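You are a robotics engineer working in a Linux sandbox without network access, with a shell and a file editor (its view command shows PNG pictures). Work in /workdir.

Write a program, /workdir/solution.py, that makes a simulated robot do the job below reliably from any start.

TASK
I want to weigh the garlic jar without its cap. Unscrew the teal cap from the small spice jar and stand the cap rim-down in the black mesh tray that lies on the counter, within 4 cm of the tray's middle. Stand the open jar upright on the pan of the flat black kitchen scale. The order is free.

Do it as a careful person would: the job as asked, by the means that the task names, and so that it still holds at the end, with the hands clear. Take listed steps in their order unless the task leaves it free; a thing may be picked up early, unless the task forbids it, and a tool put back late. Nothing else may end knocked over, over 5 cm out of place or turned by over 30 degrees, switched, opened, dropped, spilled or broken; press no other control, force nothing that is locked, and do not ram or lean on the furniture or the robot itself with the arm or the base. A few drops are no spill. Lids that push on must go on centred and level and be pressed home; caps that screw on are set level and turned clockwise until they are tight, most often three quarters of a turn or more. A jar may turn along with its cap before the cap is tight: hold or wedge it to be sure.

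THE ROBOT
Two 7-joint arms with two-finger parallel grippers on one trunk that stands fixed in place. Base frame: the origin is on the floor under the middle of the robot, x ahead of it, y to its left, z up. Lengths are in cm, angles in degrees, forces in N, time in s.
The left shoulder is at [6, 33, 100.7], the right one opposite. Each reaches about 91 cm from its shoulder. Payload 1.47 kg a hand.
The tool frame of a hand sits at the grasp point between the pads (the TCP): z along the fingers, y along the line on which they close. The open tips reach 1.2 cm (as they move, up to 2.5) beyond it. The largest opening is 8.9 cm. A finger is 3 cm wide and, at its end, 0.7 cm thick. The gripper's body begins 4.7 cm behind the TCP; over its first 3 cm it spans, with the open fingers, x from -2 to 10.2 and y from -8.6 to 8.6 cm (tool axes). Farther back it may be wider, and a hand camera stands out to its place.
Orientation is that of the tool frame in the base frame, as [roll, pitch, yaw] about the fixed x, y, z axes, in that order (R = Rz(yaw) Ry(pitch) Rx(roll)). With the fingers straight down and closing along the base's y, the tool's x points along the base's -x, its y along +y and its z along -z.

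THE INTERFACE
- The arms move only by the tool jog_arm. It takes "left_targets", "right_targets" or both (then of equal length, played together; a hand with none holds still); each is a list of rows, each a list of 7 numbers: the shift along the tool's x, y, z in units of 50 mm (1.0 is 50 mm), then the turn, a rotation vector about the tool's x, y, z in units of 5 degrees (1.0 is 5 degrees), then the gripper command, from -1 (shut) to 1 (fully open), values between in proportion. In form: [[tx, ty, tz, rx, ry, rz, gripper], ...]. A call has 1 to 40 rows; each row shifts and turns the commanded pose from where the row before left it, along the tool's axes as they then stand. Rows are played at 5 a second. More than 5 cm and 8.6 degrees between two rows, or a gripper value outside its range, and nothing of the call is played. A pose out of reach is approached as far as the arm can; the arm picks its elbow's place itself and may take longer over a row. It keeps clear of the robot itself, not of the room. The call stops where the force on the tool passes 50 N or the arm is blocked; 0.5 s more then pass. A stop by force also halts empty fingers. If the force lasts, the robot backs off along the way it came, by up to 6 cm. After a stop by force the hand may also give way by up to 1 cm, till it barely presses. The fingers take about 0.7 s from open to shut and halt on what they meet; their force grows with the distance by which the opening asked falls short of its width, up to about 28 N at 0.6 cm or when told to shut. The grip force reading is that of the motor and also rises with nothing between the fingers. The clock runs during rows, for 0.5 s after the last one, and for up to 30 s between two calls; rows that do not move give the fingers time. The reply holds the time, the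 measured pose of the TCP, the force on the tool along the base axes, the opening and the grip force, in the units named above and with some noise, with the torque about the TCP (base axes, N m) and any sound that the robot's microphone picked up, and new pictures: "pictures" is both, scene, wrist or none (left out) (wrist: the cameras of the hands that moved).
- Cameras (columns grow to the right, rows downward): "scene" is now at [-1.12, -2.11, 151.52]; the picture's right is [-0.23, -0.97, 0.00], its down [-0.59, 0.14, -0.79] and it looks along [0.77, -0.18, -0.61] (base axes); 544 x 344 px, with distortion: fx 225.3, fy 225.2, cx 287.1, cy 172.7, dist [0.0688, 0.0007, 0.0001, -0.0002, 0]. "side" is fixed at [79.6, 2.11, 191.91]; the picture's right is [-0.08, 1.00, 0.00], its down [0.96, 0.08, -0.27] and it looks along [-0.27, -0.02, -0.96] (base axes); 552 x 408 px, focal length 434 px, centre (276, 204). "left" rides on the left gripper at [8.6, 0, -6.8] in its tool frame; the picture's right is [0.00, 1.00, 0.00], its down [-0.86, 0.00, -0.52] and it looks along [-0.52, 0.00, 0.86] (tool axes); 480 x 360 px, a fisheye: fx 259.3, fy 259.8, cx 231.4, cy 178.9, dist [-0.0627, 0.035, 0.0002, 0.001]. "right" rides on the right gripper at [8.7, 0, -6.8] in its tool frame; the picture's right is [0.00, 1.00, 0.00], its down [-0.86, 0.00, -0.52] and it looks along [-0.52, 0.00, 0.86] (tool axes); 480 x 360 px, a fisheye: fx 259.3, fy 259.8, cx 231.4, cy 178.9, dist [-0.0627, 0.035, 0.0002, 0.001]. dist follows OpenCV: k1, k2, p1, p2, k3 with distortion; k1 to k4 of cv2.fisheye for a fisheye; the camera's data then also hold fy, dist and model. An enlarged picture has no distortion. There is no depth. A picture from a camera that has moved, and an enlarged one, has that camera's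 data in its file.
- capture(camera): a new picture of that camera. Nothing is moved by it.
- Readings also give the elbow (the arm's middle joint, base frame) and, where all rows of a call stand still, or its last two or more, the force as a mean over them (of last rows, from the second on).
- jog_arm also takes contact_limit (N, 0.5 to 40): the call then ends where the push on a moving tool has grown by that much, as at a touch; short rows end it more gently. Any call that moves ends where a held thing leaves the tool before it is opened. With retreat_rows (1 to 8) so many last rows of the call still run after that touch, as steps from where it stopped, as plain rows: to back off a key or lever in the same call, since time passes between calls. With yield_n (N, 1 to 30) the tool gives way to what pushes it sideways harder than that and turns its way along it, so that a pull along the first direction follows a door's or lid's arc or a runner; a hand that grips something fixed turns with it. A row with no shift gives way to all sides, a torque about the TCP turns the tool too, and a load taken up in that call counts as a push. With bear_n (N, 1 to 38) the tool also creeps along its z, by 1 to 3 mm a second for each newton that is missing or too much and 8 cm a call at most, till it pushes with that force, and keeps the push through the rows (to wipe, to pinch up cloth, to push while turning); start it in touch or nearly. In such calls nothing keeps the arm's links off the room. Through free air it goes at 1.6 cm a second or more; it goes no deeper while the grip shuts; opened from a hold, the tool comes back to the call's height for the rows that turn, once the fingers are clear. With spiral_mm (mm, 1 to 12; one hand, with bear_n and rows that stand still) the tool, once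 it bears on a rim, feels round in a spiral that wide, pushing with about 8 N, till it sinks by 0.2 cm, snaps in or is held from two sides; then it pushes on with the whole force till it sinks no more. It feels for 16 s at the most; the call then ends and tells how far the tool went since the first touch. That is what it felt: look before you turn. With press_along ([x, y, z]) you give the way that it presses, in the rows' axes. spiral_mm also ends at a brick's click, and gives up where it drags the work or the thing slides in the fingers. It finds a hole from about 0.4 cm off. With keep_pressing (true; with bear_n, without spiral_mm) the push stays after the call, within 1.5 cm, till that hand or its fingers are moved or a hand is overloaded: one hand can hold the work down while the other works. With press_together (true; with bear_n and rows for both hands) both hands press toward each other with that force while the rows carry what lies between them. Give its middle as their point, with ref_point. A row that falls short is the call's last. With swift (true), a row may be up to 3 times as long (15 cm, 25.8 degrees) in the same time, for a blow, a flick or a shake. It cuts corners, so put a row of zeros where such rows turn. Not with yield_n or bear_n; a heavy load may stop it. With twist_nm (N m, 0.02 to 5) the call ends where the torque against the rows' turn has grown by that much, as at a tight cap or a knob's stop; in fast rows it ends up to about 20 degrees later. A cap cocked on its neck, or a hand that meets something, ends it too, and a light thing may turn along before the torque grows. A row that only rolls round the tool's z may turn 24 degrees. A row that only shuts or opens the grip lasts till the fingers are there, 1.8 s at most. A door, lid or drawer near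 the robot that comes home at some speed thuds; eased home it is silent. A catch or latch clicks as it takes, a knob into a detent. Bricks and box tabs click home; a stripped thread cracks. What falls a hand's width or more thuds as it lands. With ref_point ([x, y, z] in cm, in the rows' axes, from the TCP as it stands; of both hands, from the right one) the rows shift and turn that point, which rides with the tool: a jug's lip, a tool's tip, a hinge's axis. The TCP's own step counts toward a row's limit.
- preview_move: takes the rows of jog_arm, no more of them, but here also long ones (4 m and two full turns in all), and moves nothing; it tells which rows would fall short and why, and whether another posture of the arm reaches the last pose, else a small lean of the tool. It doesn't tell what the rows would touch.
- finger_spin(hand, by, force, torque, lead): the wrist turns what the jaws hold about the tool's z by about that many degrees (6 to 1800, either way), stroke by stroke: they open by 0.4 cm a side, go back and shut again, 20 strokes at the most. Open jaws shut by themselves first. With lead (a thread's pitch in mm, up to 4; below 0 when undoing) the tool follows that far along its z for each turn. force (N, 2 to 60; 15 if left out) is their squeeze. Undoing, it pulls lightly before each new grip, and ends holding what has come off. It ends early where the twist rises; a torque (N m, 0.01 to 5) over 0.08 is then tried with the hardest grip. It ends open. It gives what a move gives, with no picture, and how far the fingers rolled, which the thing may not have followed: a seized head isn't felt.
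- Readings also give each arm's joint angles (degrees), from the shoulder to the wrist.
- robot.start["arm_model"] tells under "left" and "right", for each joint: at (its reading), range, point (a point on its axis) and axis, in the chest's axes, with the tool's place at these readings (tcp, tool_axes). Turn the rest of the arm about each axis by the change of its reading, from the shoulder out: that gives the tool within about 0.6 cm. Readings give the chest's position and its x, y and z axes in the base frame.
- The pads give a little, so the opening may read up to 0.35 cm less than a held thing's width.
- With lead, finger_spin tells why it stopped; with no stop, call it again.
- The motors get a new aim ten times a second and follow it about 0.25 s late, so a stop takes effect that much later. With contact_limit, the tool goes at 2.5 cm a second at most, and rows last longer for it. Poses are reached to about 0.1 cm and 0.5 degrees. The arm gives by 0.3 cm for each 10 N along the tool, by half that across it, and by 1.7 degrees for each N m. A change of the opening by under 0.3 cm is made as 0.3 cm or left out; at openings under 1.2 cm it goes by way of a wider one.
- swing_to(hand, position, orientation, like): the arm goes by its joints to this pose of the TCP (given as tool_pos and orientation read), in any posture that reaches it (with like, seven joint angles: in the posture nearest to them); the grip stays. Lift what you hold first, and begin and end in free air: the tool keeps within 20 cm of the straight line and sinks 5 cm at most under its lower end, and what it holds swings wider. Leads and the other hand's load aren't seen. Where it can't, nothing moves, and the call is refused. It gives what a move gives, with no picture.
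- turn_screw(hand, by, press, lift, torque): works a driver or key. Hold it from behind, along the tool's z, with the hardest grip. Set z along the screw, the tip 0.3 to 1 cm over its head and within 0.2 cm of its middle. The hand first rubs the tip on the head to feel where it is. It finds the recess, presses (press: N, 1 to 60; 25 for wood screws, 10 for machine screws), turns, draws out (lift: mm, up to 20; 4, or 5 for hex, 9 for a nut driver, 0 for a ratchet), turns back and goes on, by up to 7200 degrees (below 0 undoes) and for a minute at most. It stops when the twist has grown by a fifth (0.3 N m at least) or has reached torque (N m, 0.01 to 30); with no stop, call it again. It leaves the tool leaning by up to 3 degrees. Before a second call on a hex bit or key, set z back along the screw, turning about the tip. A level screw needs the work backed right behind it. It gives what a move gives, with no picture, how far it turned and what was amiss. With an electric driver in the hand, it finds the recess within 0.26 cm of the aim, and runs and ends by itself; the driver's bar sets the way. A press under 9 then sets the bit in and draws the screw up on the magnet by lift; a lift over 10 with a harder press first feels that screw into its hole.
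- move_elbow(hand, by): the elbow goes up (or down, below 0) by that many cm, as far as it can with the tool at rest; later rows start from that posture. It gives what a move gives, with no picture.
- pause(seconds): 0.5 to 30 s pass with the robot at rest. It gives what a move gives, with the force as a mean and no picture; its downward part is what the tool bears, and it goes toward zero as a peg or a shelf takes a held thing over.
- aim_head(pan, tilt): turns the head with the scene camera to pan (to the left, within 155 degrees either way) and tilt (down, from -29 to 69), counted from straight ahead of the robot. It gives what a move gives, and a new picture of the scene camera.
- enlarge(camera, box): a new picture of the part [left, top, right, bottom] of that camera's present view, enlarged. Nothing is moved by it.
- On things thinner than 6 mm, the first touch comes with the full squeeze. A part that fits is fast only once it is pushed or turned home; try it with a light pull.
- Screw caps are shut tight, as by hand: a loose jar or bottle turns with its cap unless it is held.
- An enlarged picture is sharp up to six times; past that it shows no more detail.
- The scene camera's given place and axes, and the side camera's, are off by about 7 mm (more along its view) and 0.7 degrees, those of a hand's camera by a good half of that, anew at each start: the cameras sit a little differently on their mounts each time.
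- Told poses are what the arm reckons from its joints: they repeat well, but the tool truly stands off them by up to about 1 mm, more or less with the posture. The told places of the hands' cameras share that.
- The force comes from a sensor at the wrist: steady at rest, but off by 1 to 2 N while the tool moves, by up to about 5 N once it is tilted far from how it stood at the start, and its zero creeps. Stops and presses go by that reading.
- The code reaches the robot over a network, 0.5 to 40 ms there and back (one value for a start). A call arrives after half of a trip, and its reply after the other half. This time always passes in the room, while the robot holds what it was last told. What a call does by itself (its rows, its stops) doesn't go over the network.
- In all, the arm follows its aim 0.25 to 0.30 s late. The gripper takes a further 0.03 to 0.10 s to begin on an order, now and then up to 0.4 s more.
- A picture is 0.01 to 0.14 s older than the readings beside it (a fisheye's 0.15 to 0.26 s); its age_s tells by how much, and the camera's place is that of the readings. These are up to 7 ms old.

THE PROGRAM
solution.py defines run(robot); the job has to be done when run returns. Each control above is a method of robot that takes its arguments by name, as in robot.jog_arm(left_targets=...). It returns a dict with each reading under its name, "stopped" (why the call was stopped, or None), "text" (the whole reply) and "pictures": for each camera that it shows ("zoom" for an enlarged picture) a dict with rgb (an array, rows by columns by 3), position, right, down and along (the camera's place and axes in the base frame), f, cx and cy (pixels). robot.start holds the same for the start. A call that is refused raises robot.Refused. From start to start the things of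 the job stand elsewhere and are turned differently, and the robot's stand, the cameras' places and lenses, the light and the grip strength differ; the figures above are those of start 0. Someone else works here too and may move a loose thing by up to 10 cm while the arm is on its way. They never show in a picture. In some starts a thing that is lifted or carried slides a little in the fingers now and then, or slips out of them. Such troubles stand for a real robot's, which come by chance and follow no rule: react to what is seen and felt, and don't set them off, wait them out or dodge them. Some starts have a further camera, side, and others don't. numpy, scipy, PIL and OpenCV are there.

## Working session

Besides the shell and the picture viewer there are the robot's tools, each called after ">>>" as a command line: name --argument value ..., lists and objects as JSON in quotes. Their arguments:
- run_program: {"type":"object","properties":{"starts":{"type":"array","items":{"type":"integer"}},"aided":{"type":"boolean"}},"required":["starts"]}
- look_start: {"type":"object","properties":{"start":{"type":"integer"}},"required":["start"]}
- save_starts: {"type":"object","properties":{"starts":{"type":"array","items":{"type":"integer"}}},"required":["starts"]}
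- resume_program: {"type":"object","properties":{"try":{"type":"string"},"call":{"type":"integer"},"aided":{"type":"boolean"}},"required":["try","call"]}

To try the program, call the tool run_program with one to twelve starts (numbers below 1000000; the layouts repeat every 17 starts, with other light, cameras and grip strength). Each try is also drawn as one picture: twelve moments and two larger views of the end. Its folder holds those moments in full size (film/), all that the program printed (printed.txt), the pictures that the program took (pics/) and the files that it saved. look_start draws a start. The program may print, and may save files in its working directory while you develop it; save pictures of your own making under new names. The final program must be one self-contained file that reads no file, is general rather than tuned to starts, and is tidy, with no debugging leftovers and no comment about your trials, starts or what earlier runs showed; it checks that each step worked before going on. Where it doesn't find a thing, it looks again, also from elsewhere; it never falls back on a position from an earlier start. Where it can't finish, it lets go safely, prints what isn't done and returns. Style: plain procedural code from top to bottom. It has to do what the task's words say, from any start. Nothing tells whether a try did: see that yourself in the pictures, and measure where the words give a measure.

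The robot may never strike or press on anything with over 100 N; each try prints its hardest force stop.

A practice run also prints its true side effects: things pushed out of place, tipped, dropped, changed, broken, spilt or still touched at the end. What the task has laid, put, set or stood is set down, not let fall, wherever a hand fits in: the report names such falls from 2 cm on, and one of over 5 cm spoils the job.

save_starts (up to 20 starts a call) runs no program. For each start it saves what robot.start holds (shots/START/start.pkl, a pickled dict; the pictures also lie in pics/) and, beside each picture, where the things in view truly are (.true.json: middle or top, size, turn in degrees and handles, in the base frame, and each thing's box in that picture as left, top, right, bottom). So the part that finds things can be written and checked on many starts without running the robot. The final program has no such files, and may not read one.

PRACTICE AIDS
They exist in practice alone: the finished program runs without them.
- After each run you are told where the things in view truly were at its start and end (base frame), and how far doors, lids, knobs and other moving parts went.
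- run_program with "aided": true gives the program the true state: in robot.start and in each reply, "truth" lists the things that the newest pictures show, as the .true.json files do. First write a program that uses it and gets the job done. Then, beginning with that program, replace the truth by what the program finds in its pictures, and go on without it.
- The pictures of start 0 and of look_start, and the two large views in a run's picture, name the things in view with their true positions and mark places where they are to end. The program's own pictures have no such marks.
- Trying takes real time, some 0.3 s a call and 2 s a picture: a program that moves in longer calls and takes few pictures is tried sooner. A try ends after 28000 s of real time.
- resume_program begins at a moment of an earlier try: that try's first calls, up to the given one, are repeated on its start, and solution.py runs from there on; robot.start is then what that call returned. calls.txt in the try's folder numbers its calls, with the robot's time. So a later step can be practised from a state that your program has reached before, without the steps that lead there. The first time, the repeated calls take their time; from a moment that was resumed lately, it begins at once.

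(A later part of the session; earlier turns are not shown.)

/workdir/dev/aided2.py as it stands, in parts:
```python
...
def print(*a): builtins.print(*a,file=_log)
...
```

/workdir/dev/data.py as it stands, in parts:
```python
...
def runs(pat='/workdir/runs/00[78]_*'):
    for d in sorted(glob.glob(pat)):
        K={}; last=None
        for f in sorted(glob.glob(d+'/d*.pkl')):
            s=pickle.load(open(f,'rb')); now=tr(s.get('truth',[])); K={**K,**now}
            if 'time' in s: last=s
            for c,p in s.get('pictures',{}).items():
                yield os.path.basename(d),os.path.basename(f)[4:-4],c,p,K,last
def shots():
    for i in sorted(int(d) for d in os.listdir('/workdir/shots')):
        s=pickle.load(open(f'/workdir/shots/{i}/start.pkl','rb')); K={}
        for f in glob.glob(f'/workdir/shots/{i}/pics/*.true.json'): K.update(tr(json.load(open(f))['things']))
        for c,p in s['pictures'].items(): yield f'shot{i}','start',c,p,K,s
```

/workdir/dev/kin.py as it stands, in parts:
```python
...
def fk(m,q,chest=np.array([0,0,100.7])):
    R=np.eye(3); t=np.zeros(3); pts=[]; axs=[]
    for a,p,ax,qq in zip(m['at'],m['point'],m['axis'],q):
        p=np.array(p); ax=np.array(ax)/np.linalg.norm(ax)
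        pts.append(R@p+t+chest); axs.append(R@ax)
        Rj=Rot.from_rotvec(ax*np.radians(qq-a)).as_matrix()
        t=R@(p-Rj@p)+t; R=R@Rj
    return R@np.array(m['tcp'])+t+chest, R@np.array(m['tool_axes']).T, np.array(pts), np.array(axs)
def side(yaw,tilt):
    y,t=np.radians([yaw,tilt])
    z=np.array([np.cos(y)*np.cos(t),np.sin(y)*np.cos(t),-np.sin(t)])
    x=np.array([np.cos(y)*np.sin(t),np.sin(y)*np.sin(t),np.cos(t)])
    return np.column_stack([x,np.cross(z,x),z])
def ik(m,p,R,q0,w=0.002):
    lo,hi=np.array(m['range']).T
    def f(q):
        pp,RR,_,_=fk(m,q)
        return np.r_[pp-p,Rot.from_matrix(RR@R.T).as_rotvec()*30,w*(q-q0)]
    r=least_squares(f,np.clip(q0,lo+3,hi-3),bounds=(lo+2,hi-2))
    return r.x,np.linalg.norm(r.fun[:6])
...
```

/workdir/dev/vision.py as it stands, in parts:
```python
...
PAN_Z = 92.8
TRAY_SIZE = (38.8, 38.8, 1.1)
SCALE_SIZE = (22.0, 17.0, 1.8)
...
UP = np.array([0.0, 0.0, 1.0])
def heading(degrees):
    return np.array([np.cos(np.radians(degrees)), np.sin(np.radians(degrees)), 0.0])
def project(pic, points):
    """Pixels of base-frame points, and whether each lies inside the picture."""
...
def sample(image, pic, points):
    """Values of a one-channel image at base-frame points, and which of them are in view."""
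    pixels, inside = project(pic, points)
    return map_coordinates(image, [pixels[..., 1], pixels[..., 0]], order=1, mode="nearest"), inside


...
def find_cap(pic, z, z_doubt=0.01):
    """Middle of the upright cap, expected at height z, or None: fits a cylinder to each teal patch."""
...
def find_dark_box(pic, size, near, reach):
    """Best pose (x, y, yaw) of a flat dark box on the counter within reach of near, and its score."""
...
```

View /workdir/pics/t.png

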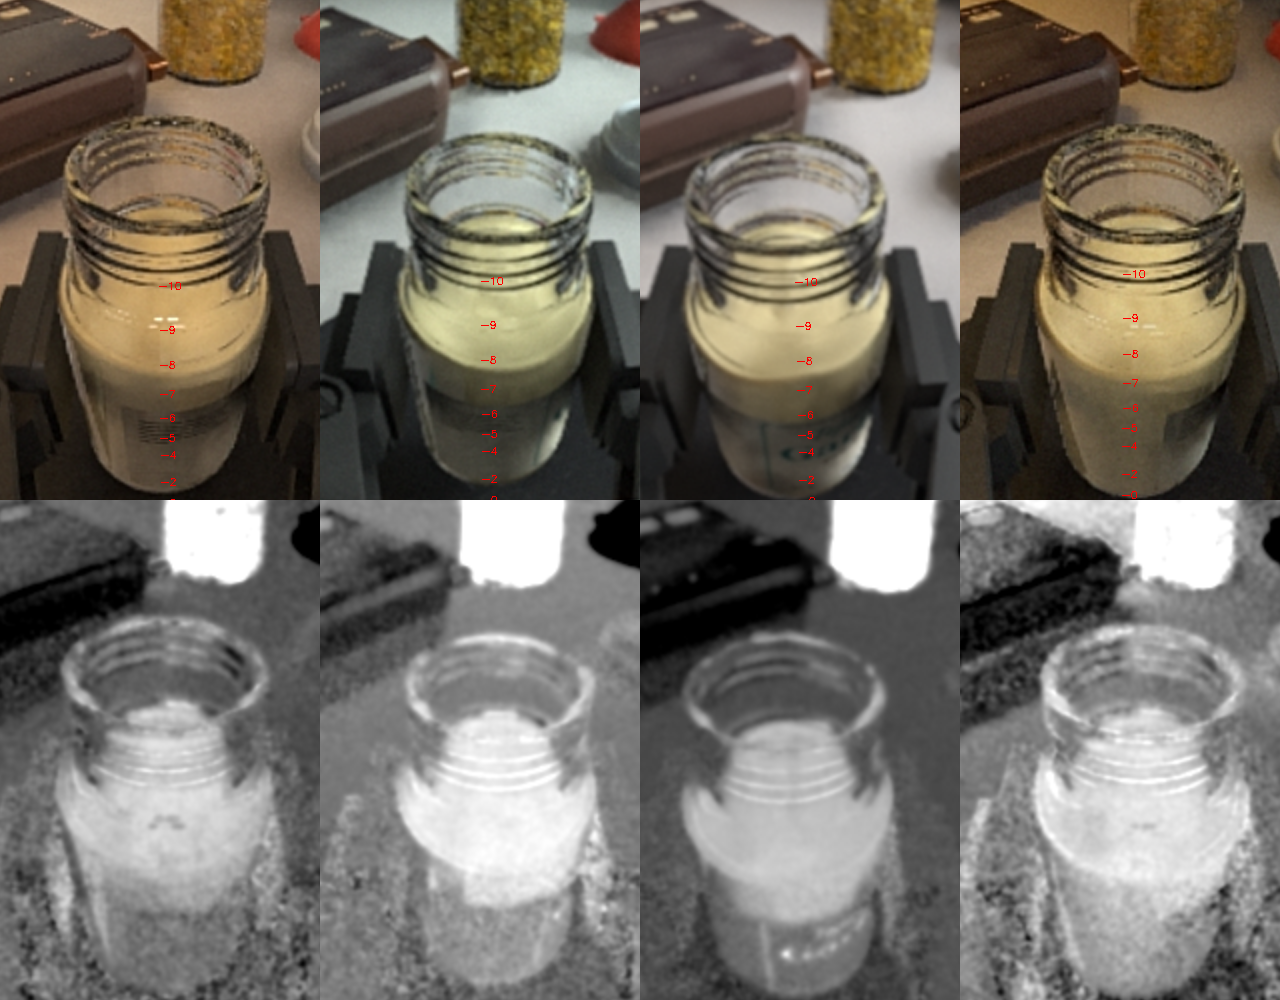

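```bash
cd /workdir/dev; cat > t_open.py <<'E'
from vision import *
import data,sys
POWDER_LEVEL=7.6
def find_open_jar(pic, feet):
    red, green, blue = np.log(cv2.GaussianBlur(pic["rgb"].astype(np.float32), (0, 0), 1.0) + 10).transpose(2, 0, 1)
    yellow = np.clip(2 * green - red - blue, -0.05, 0.2)
    toward = (pic["position"] - feet) * [1, 1, 0]
    toward = (toward / np.linalg.norm(toward, axis=1, keepdims=True))[:, None]
    across = np.cross(UP, toward)

    def around(image, radius, angles, height):
        angles = np.radians(angles)[:, None]
        points = feet[:, None] + radius * (np.cos(angles) * toward + np.sin(angles) * across) + height * UP
        values, seen = sample(image, pic, points)
        return values * seen

    front = np.arange(-45, 46, 9)
    edge = np.tanh((around(green, 2.0, front, POWDER_LEVEL + 0.3) - around(green, 2.0, front, POWDER_LEVEL - 0.3)) / 0.3)
    powder = np.hstack([around(yellow, 1.6, front, POWDER_LEVEL), around(yellow, 2.0, front, POWDER_LEVEL - 0.7)])
    beside = around(yellow, 3.0, np.array([-100, -80, 80, 100]), POWDER_LEVEL)
    e=edge.mean(1); y=(powder.mean(1) - beside.mean(1))/0.15
    scores = (e+y)/2
    i=np.argmax(scores)
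    return feet[i], (round(e[i],1),round(y[i],1))
if __name__=='__main__':
  for d,tag,c,p,K,last in data.runs():
    if c!='left' or tag not in('regrip','lift2','overpan','onpan','back','end'): continue
    foot=K['jar']-[0,0,5]
    if tag in('back','end'):
        g=np.arange(-8,8.1,.25); feet=foot+np.stack(np.meshgrid(g,g,[0]),-1).reshape(-1,3)
    else: feet=foot+np.arange(-3.5,3.6,.1)[:,None]*UP
    f,s=find_open_jar(p,feet); print(d[9:],tag[:4],np.round(f-foot,1)[:2] if tag in('back','end') else round((f-foot)[2],1),*s,end=' | ' if tag!='end' else '\n')
E
python3 t_open.py
```

```text
11 lift 1.8 0.6 0.8 | 11 over 3.5 0.3 1.1 | 11 onpa 3.5 0.4 1.1 | 11 back [ 3.5 -3.8] 1.0 0.9 | 11 end [ 2.2 -2.2] 1.0 1.0
1 regr 3.4 0.8 1.1 | 1 lift 0.0 0.7 1.0 | 1 over -0.2 0.8 1.0 | 1 onpa 0.0 0.6 1.0 | 1 back [-0.2  0. ] 0.8 1.3 | 1 end [ 0.  -0.2] 0.8 1.1
11 regr 2.7 0.8 0.7 | 11 lift -0.2 1.0 0.8 | 11 over 0.1 0.9 0.9 | 11 onpa 0.0 0.9 0.9 | 11 back [-0.2  0.5] 1.0 0.9 | 11 end [0. 0.] 0.9 1.0
12 regr 3.1 0.9 0.8 | 12 lift -0.5 0.6 0.9 | 12 over -0.1 0.7 0.8 | 12 onpa -0.2 0.7 0.9 | 12 back [-0.5  0.2] 0.9 0.9 | 12 end [-0.5  0.2] 0.9 1.0
13 regr 3.1 0.9 1.3 | 13 lift -0.2 0.7 1.2 | 13 over -0.2 0.8 1.2 | 13 onpa -0.2 0.8 1.2 | 13 back [-0.8  0.8] 1.0 1.3 | 13 end [0.  0.2] 0.9 1.3
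15 regr 3.0 0.9 1.1 | 15 lift -0.5 0.6 1.0 | 15 over -0.5 0.9 1.1 | 15 onpa -0.5 0.9 1.1 | 15 back [-0.2  0.5] 0.8 1.2 | 15 end [-0.2  0.5] 0.9 1.3
3 regr 2.3 0.9 1.1 | 3 lift -1.4 0.7 1.1 | 3 over -1.5 0.7 1.0 | 3 onpa -1.4 0.7 1.0 | 3 back [-1.2  1. ] 0.9 1.1 | 3 end [-1.   0.5] 0.9 1.3
4 regr 3.1 0.7 0.9 | 4 lift -0.4 0.5 0.9 | 4 over 0.0 0.4 0.9 | 4 onpa 2.3 0.2 1.1 | 4 back [-0.5  0.2] 0.9 1.1 | 4 end [-0.8  0. ] 0.9 1.2
8 regr 2.2 1.0 1.1 | 8 lift 3.3 0.6 0.9 | 8 over -1.2 0.0 0.0 | 8 onpa -3.5 0.0 0.0 | 8 back [3.  2.5] 0.5 0.9 | 8 end [ 2.  -2.8] 0.7 1.0
```

```bash
cd /workdir/dev; python3 - <<'E'
s=open('t_open.py').read()
s=s.replace('''    powder = np.hstack([around(yellow, 1.6, front, POWDER_LEVEL), around(yellow, 2.0, front, POWDER_LEVEL - 0.7)])
    beside = around(yellow, 3.0, np.array([-100, -80, 80, 100]), POWDER_LEVEL)
''','''    ring=np.arange(0,360,20)
    powder = np.hstack([around(yellow, 1.5, ring, POWDER_LEVEL), around(yellow, 0.8, ring, POWDER_LEVEL)])
    beside = np.hstack([around(yellow, 2.8, np.arange(80,281,10), POWDER_LEVEL)])
''').replace('scores = (e+y)/2','scores = (float(sys.argv[1])*e+y)/2').replace("'regrip',","")
open('t_open.py','w').write(s)
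E
python3 t_open.py 0.5; echo; python3 t_open.py 0
```

```text
11 lift 1.8 0.6 0.6 | 11 over 3.5 0.3 1.1 | 11 onpa 3.5 0.4 1.0 | 11 back [ 5.  -3.8] 0.5 0.7 | 11 end [ 2.2 -2.5] 1.0 0.9
1 lift -0.1 0.7 0.8 | 1 over -0.2 0.8 0.9 | 1 onpa -0.9 0.7 0.9 | 1 back [0.2 0. ] 0.7 1.1 | 1 end [0.2 0. ] 0.8 1.0
11 lift -0.3 1.0 0.7 | 11 over -0.3 1.0 0.8 | 11 onpa -0.2 1.0 0.8 | 11 back [-0.2  0.5] 1.0 0.7 | 11 end [0.  0.2] 1.0 0.9
12 lift -0.5 0.6 0.7 | 12 over -0.1 0.7 0.7 | 12 onpa -0.1 0.6 0.7 | 12 back [-0.5  0.2] 0.9 0.7 | 12 end [-0.5  0.2] 0.9 0.8
13 lift -0.6 0.6 1.0 | 13 over -0.6 0.8 1.1 | 13 onpa -0.3 0.8 1.1 | 13 back [-0.5  0.5] 0.9 1.0 | 13 end [0.  0.2] 0.9 1.1
15 lift -0.6 0.6 0.9 | 15 over -0.5 0.9 0.9 | 15 onpa -0.7 0.9 0.9 | 15 back [-0.5  0.2] 0.7 1.0 | 15 end [-0.5  0.2] 0.8 1.1
3 lift -1.5 0.7 0.9 | 3 over -1.5 0.7 0.9 | 3 onpa -1.5 0.7 0.8 | 3 back [-1.2  1. ] 0.9 0.9 | 3 end [-1.   0.5] 0.9 1.1
4 lift -0.4 0.5 0.7 | 4 over 0.0 0.4 0.8 | 4 onpa 0.3 0.4 0.8 | 4 back [-0.5  0. ] 0.9 0.8 | 4 end [-0.8  0. ] 0.9 0.9
8 lift 1.4 -0.3 0.9 | 8 over -1.6 0.0 0.0 | 8 onpa -3.5 0.0 0.0 | 8 back [3.  2.8] 0.6 0.7 | 8 end [-1.   7.2] 0.4 0.9

11 lift 3.1 -0.7 0.8 | 11 over 3.5 0.3 1.1 | 11 onpa 3.4 0.2 1.0 | 11 back [ 4.8 -4.8] 0.0 1.0 | 11 end [ 2.5 -2.5] 0.8 1.0
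1 lift -0.1 0.7 0.8 | 1 over 0.3 0.4 1.0 | 1 onpa 0.5 0.3 1.0 | 1 back [ 0.5 -0.2] 0.4 1.1 | 1 end [ 0.5 -0.2] 0.4 1.0
11 lift -0.6 0.3 0.8 | 11 over 0.1 0.9 0.8 | 11 onpa -0.6 0.3 0.8 | 11 back [ 0.5 -0.2] -0.1 0.7 | 11 end [0.2 0. ] 0.8 0.9
12 lift 0.3 0.3 0.7 | 12 over 0.0 0.6 0.7 | 12 onpa 0.1 0.5 0.8 | 12 back [ 0.5 -0.5] -0.1 0.7 | 12 end [-0.5  0. ] 0.9 0.8
13 lift -0.7 0.5 1.0 | 13 over -0.4 0.8 1.1 | 13 onpa -0.3 0.8 1.1 | 13 back [0.  0.2] 0.3 1.0 | 13 end [0. 0.] 0.7 1.1
15 lift -0.6 0.6 0.9 | 15 over -0.4 0.8 0.9 | 15 onpa -0.2 0.6 0.9 | 15 back [-0.2  0. ] 0.6 1.0 | 15 end [-0.8  0.2] 0.6 1.2
3 lift -1.5 0.7 0.9 | 3 over -0.6 0.1 0.9 | 3 onpa -0.8 0.2 1.0 | 3 back [-1.8  1. ] 0.6 0.9 | 3 end [-1.   0.5] 0.9 1.1
4 lift 0.4 0.2 0.8 | 4 over 0.4 0.3 0.8 | 4 onpa 0.3 0.4 0.8 | 4 back [ 1.2 -1. ] -0.1 0.9 | 4 end [-0.8  0. ] 0.9 0.9
8 lift 1.7 -0.5 0.9 | 8 over -1.6 0.0 0.0 | 8 onpa -3.5 0.0 0.0 | 8 back [3.5 3. ] 0.4 0.7 | 8 end [ 1.8 -1. ] -0.0 1.0
```

```bash
cd /workdir/dev; cat > t_disp.py <<'E'
from vision import *
import data
from PIL import Image
out=[]
def gen():
    yield from data.shots(); yield from data.runs()
for d,tag,c,p,K,last in gen():
    if c!='scene' or tag not in('start','survey') or 'pan' not in K: continue
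    if tag=='start' and not d.startswith('shot'): continue
    pose,sc=find_dark_box(p,SCALE_SIZE,K['pan'],10)
    if sc<.5: continue
    b=np.log(cv2.GaussianBlur(p['rgb'].astype(np.float32).mean(2),(0,0),.8)+10)
    yaw=(pose[2]+90)%180-90
    a,cr=heading(yaw),heading(yaw+90); m=np.r_[pose[:2],PAN_Z]
    v=[sample(b,p,np.array([m+sg*x*a+y*cr for x in(7,7.7,8.4) for y in(-2,-1,0,1,2)]))[0].mean()-sample(b,p,np.array([m+sg*x*a+y*cr for x in(2,3,4) for y in(-2,-1,0,1,2)]))[0].mean() for sg in(-1,1)]
    print(d[-7:],np.round(v,2),end=' | ')
    if tag=='survey':
        u,w=project(p,m)[0].astype(int); out.append(cv2.resize(p['rgb'][w-25:w+25,u-30:u+30],None,fx=4,fy=4,interpolation=cv2.INTER_CUBIC))
Image.fromarray(np.hstack(out[:5])).save('/workdir/pics/t.png')
E
python3 t_disp.py
```

```text
shot0 [0.93 0.91] | shot2 [0.8  0.16] | shot4 [0.7  0.19] | shot6 [0.72 0.13] | shot7 [ 0.88 -0.29] | shot8 [ 0.98 -0.37] | shot9 [0.74 0.1 ] | shot10 [0.51 0.58] | shot11 [0.95 0.06] | shot12 [0.86 0.23] | shot13 [0.21 0.01] | shot14 [0.68 0.12] | shot15 [0.55 0.14] | shot16 [-0.  -0.8] | start11 [0.9  0.18] | _start1 [0.49 0.13] | start11 [0.9  0.18] | start12 [0.79 0.19] | start13 [0.58 0.13] | start15 [0.66 0.12] | _start3 [0.76 0.11] | _start4 [0.64 0.18] | _start8 [0.79 0.13] | 
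```

View /workdir/pics/t.png

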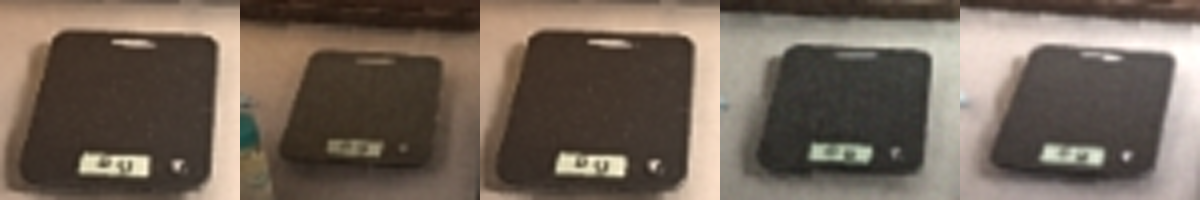

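```bash
cd /workdir/dev; cat > t_ik.py <<'E'
from kin import *
s=pickle.load(open('../shots/0/start.pkl','rb')); m=s['arm_model']['left']
q0=np.array([-10,-8,0,150,110,70,-150.])
def yaw_for(p):
    D=np.hypot(p[0]-6,p[1]-33); az=np.degrees(np.arctan2(p[1]-33,p[0]-6))
    return az-np.interp(D,[30,45],[55,35])
for y in (45,35,25,15,5,-5):
    line=''
    for x in (24,30,40,50,60,72):
        yaw=yaw_for((x,y)); d=np.array([np.cos(np.radians(yaw)),np.sin(np.radians(yaw)),0]); R=side(yaw,12)
        g=np.array([x,y,96.9])-1.2*d; q=q0; E=0; Q=[]; W=[]
        for p in (g-8*d+[0,0,12],g-8*d,g):
            q,e=ik(m,p,R,q); E=max(E,e); Q.append(q); W.append(fk(m,q)[2][5])
        Q=np.array(Q)
        line+=f'({x},{y}) e{E:.1f} j4 {Q[:,3].max():.0f} j7 {Q[:,6].min():.0f} wx{min(w[0] for w in W):.0f} | '
    print(line)
E
python3 t_ik.py
```

```text
(24,45) e0.0 j4 172 j7 -142 wx-9 | (30,45) e0.0 j4 168 j7 -143 wx-2 | (40,45) e0.0 j4 163 j7 -141 wx8 | (50,45) e0.0 j4 162 j7 -144 wx17 | (60,45) e0.0 j4 146 j7 -144 wx27 | (72,45) e0.0 j4 125 j7 -139 wx40 | 
(24,35) e0.0 j4 172 j7 -148 wx-2 | (30,35) e0.0 j4 170 j7 -146 wx4 | (40,35) e0.0 j4 164 j7 -142 wx13 | (50,35) e0.0 j4 163 j7 -143 wx19 | (60,35) e0.0 j4 149 j7 -144 wx29 | (72,35) e0.0 j4 127 j7 -140 wx41 | 
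(24,25) e0.0 j4 171 j7 -151 wx12 | (30,25) e0.0 j4 168 j7 -148 wx15 | (40,25) e0.0 j4 163 j7 -143 wx19 | (50,25) e0.0 j4 163 j7 -143 wx22 | (60,25) e0.0 j4 148 j7 -144 wx32 | (72,25) e0.0 j4 126 j7 -140 wx43 | 
(24,15) e0.0 j4 168 j7 -150 wx24 | (30,15) e0.0 j4 164 j7 -147 wx25 | (40,15) e0.0 j4 162 j7 -142 wx23 | (50,15) e0.0 j4 159 j7 -144 wx27 | (60,15) e0.0 j4 144 j7 -143 wx35 | (72,15) e0.0 j4 122 j7 -139 wx46 | 
(24,5) e0.0 j4 163 j7 -146 wx27 | (30,5) e0.0 j4 163 j7 -143 wx27 | (40,5) e0.0 j4 163 j7 -142 wx25 | (50,5) e0.0 j4 152 j7 -144 wx31 | (60,5) e0.0 j4 137 j7 -143 wx39 | (72,5) e0.0 j4 115 j7 -138 wx49 | 
(24,-5) e0.0 j4 163 j7 -141 wx25 | (30,-5) e0.0 j4 163 j7 -142 wx25 | (40,-5) e0.0 j4 154 j7 -144 wx30 | (50,-5) e0.0 j4 142 j7 -144 wx36 | (60,-5) e0.0 j4 127 j7 -141 wx43 | (72,-5) e0.0 j4 105 j7 -135 wx52 | 
```

```bash
cd /workdir/dev; cat > t_cal.py <<'E'
from vision import *
import data
def gen():
    yield from data.shots(); yield from data.runs('/workdir/runs/008*')
R={'tray':[],'scale':[]}
for d,tag,c,p,K,last in gen():
    if c!='scene' or tag not in('start','survey') or len(K)<6 or 'pan' not in K or 'tray' not in K: continue
    if tag=='start' and not d.startswith('shot'): continue
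    cap=find_cap(p,100.4)
    if cap is None: continue
    off=project(p,cap)[0]-project(p,K['lid'])[0]; q=dict(p,cx=p['cx']+off[0],cy=p['cy']+off[1])
    for n,size,t in(('tray',TRAY_SIZE,K['tray'][:2]+[0,.27]),('scale',SCALE_SIZE,K['pan'][:2]-[1.8,0])):
        a,s=find_dark_box(p,size,t,8)
        if s<.6: continue
        b,s=find_dark_box(q,size,t,8)
        R[n].append([a[:2]-t,a[:2]+(K['lid']-cap)[:2]-t,b[:2]-t])
for n,r in R.items():
    r=np.array(r); e=np.linalg.norm(r,axis=2); print(n,len(r),'mean vec',r.mean(0).round(2).tolist(),'rms',np.sqrt((e**2).mean(0)).round(2),'max',e.max(0).round(2))
E
python3 t_cal.py; cat > t_sl.py <<'E'
from vision import *
import data
for d,tag,c,p,K,last in data.runs('/workdir/runs/007*'):
    if c=='left' and tag in('gripped','lifted','carried','set'):
        print(tag,[np.round(find_cap(p,last['left_tool_pos'][2]-5.9+9.4,zd)-K['lid'],2) for zd in(.3,1,3)],K['lid'][2]-last['left_tool_pos'][2])
E
python3 t_sl.py
```

```text
tray 25 mean vec [[-0.64, 0.09], [-0.38, -0.09], [-0.36, -0.22]] rms [1.18 0.93 0.96] max [2.44 2.21 2.09]
scale 20 mean vec [[-0.17, 0.39], [0.08, 0.18], [0.08, -0.1]] rms [2.1  1.54 1.17] max [5.46 4.3  4.06]
gripped [array([-0.09, -0.36, -0.29]), array([-0.08, -0.42, -0.39]), array([-0.08, -0.43, -0.4 ])] 3.489999999999995
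lifted [array([-0.13,  0.52,  1.23]), array([-0.06, -0.38, -0.36]), array([-0.05, -0.43, -0.46])] 1.8900000000000006
carried [array([-0.15,  0.54,  1.23]), array([-0.02, -0.25, -0.2 ]), array([-0.01, -0.28, -0.26])] 1.8400000000000034
set [array([-0.16,  0.5 ,  1.14]), array([-0.02, -0.21, -0.15]), array([-0.02, -0.24, -0.21])] 1.9000000000000057
```

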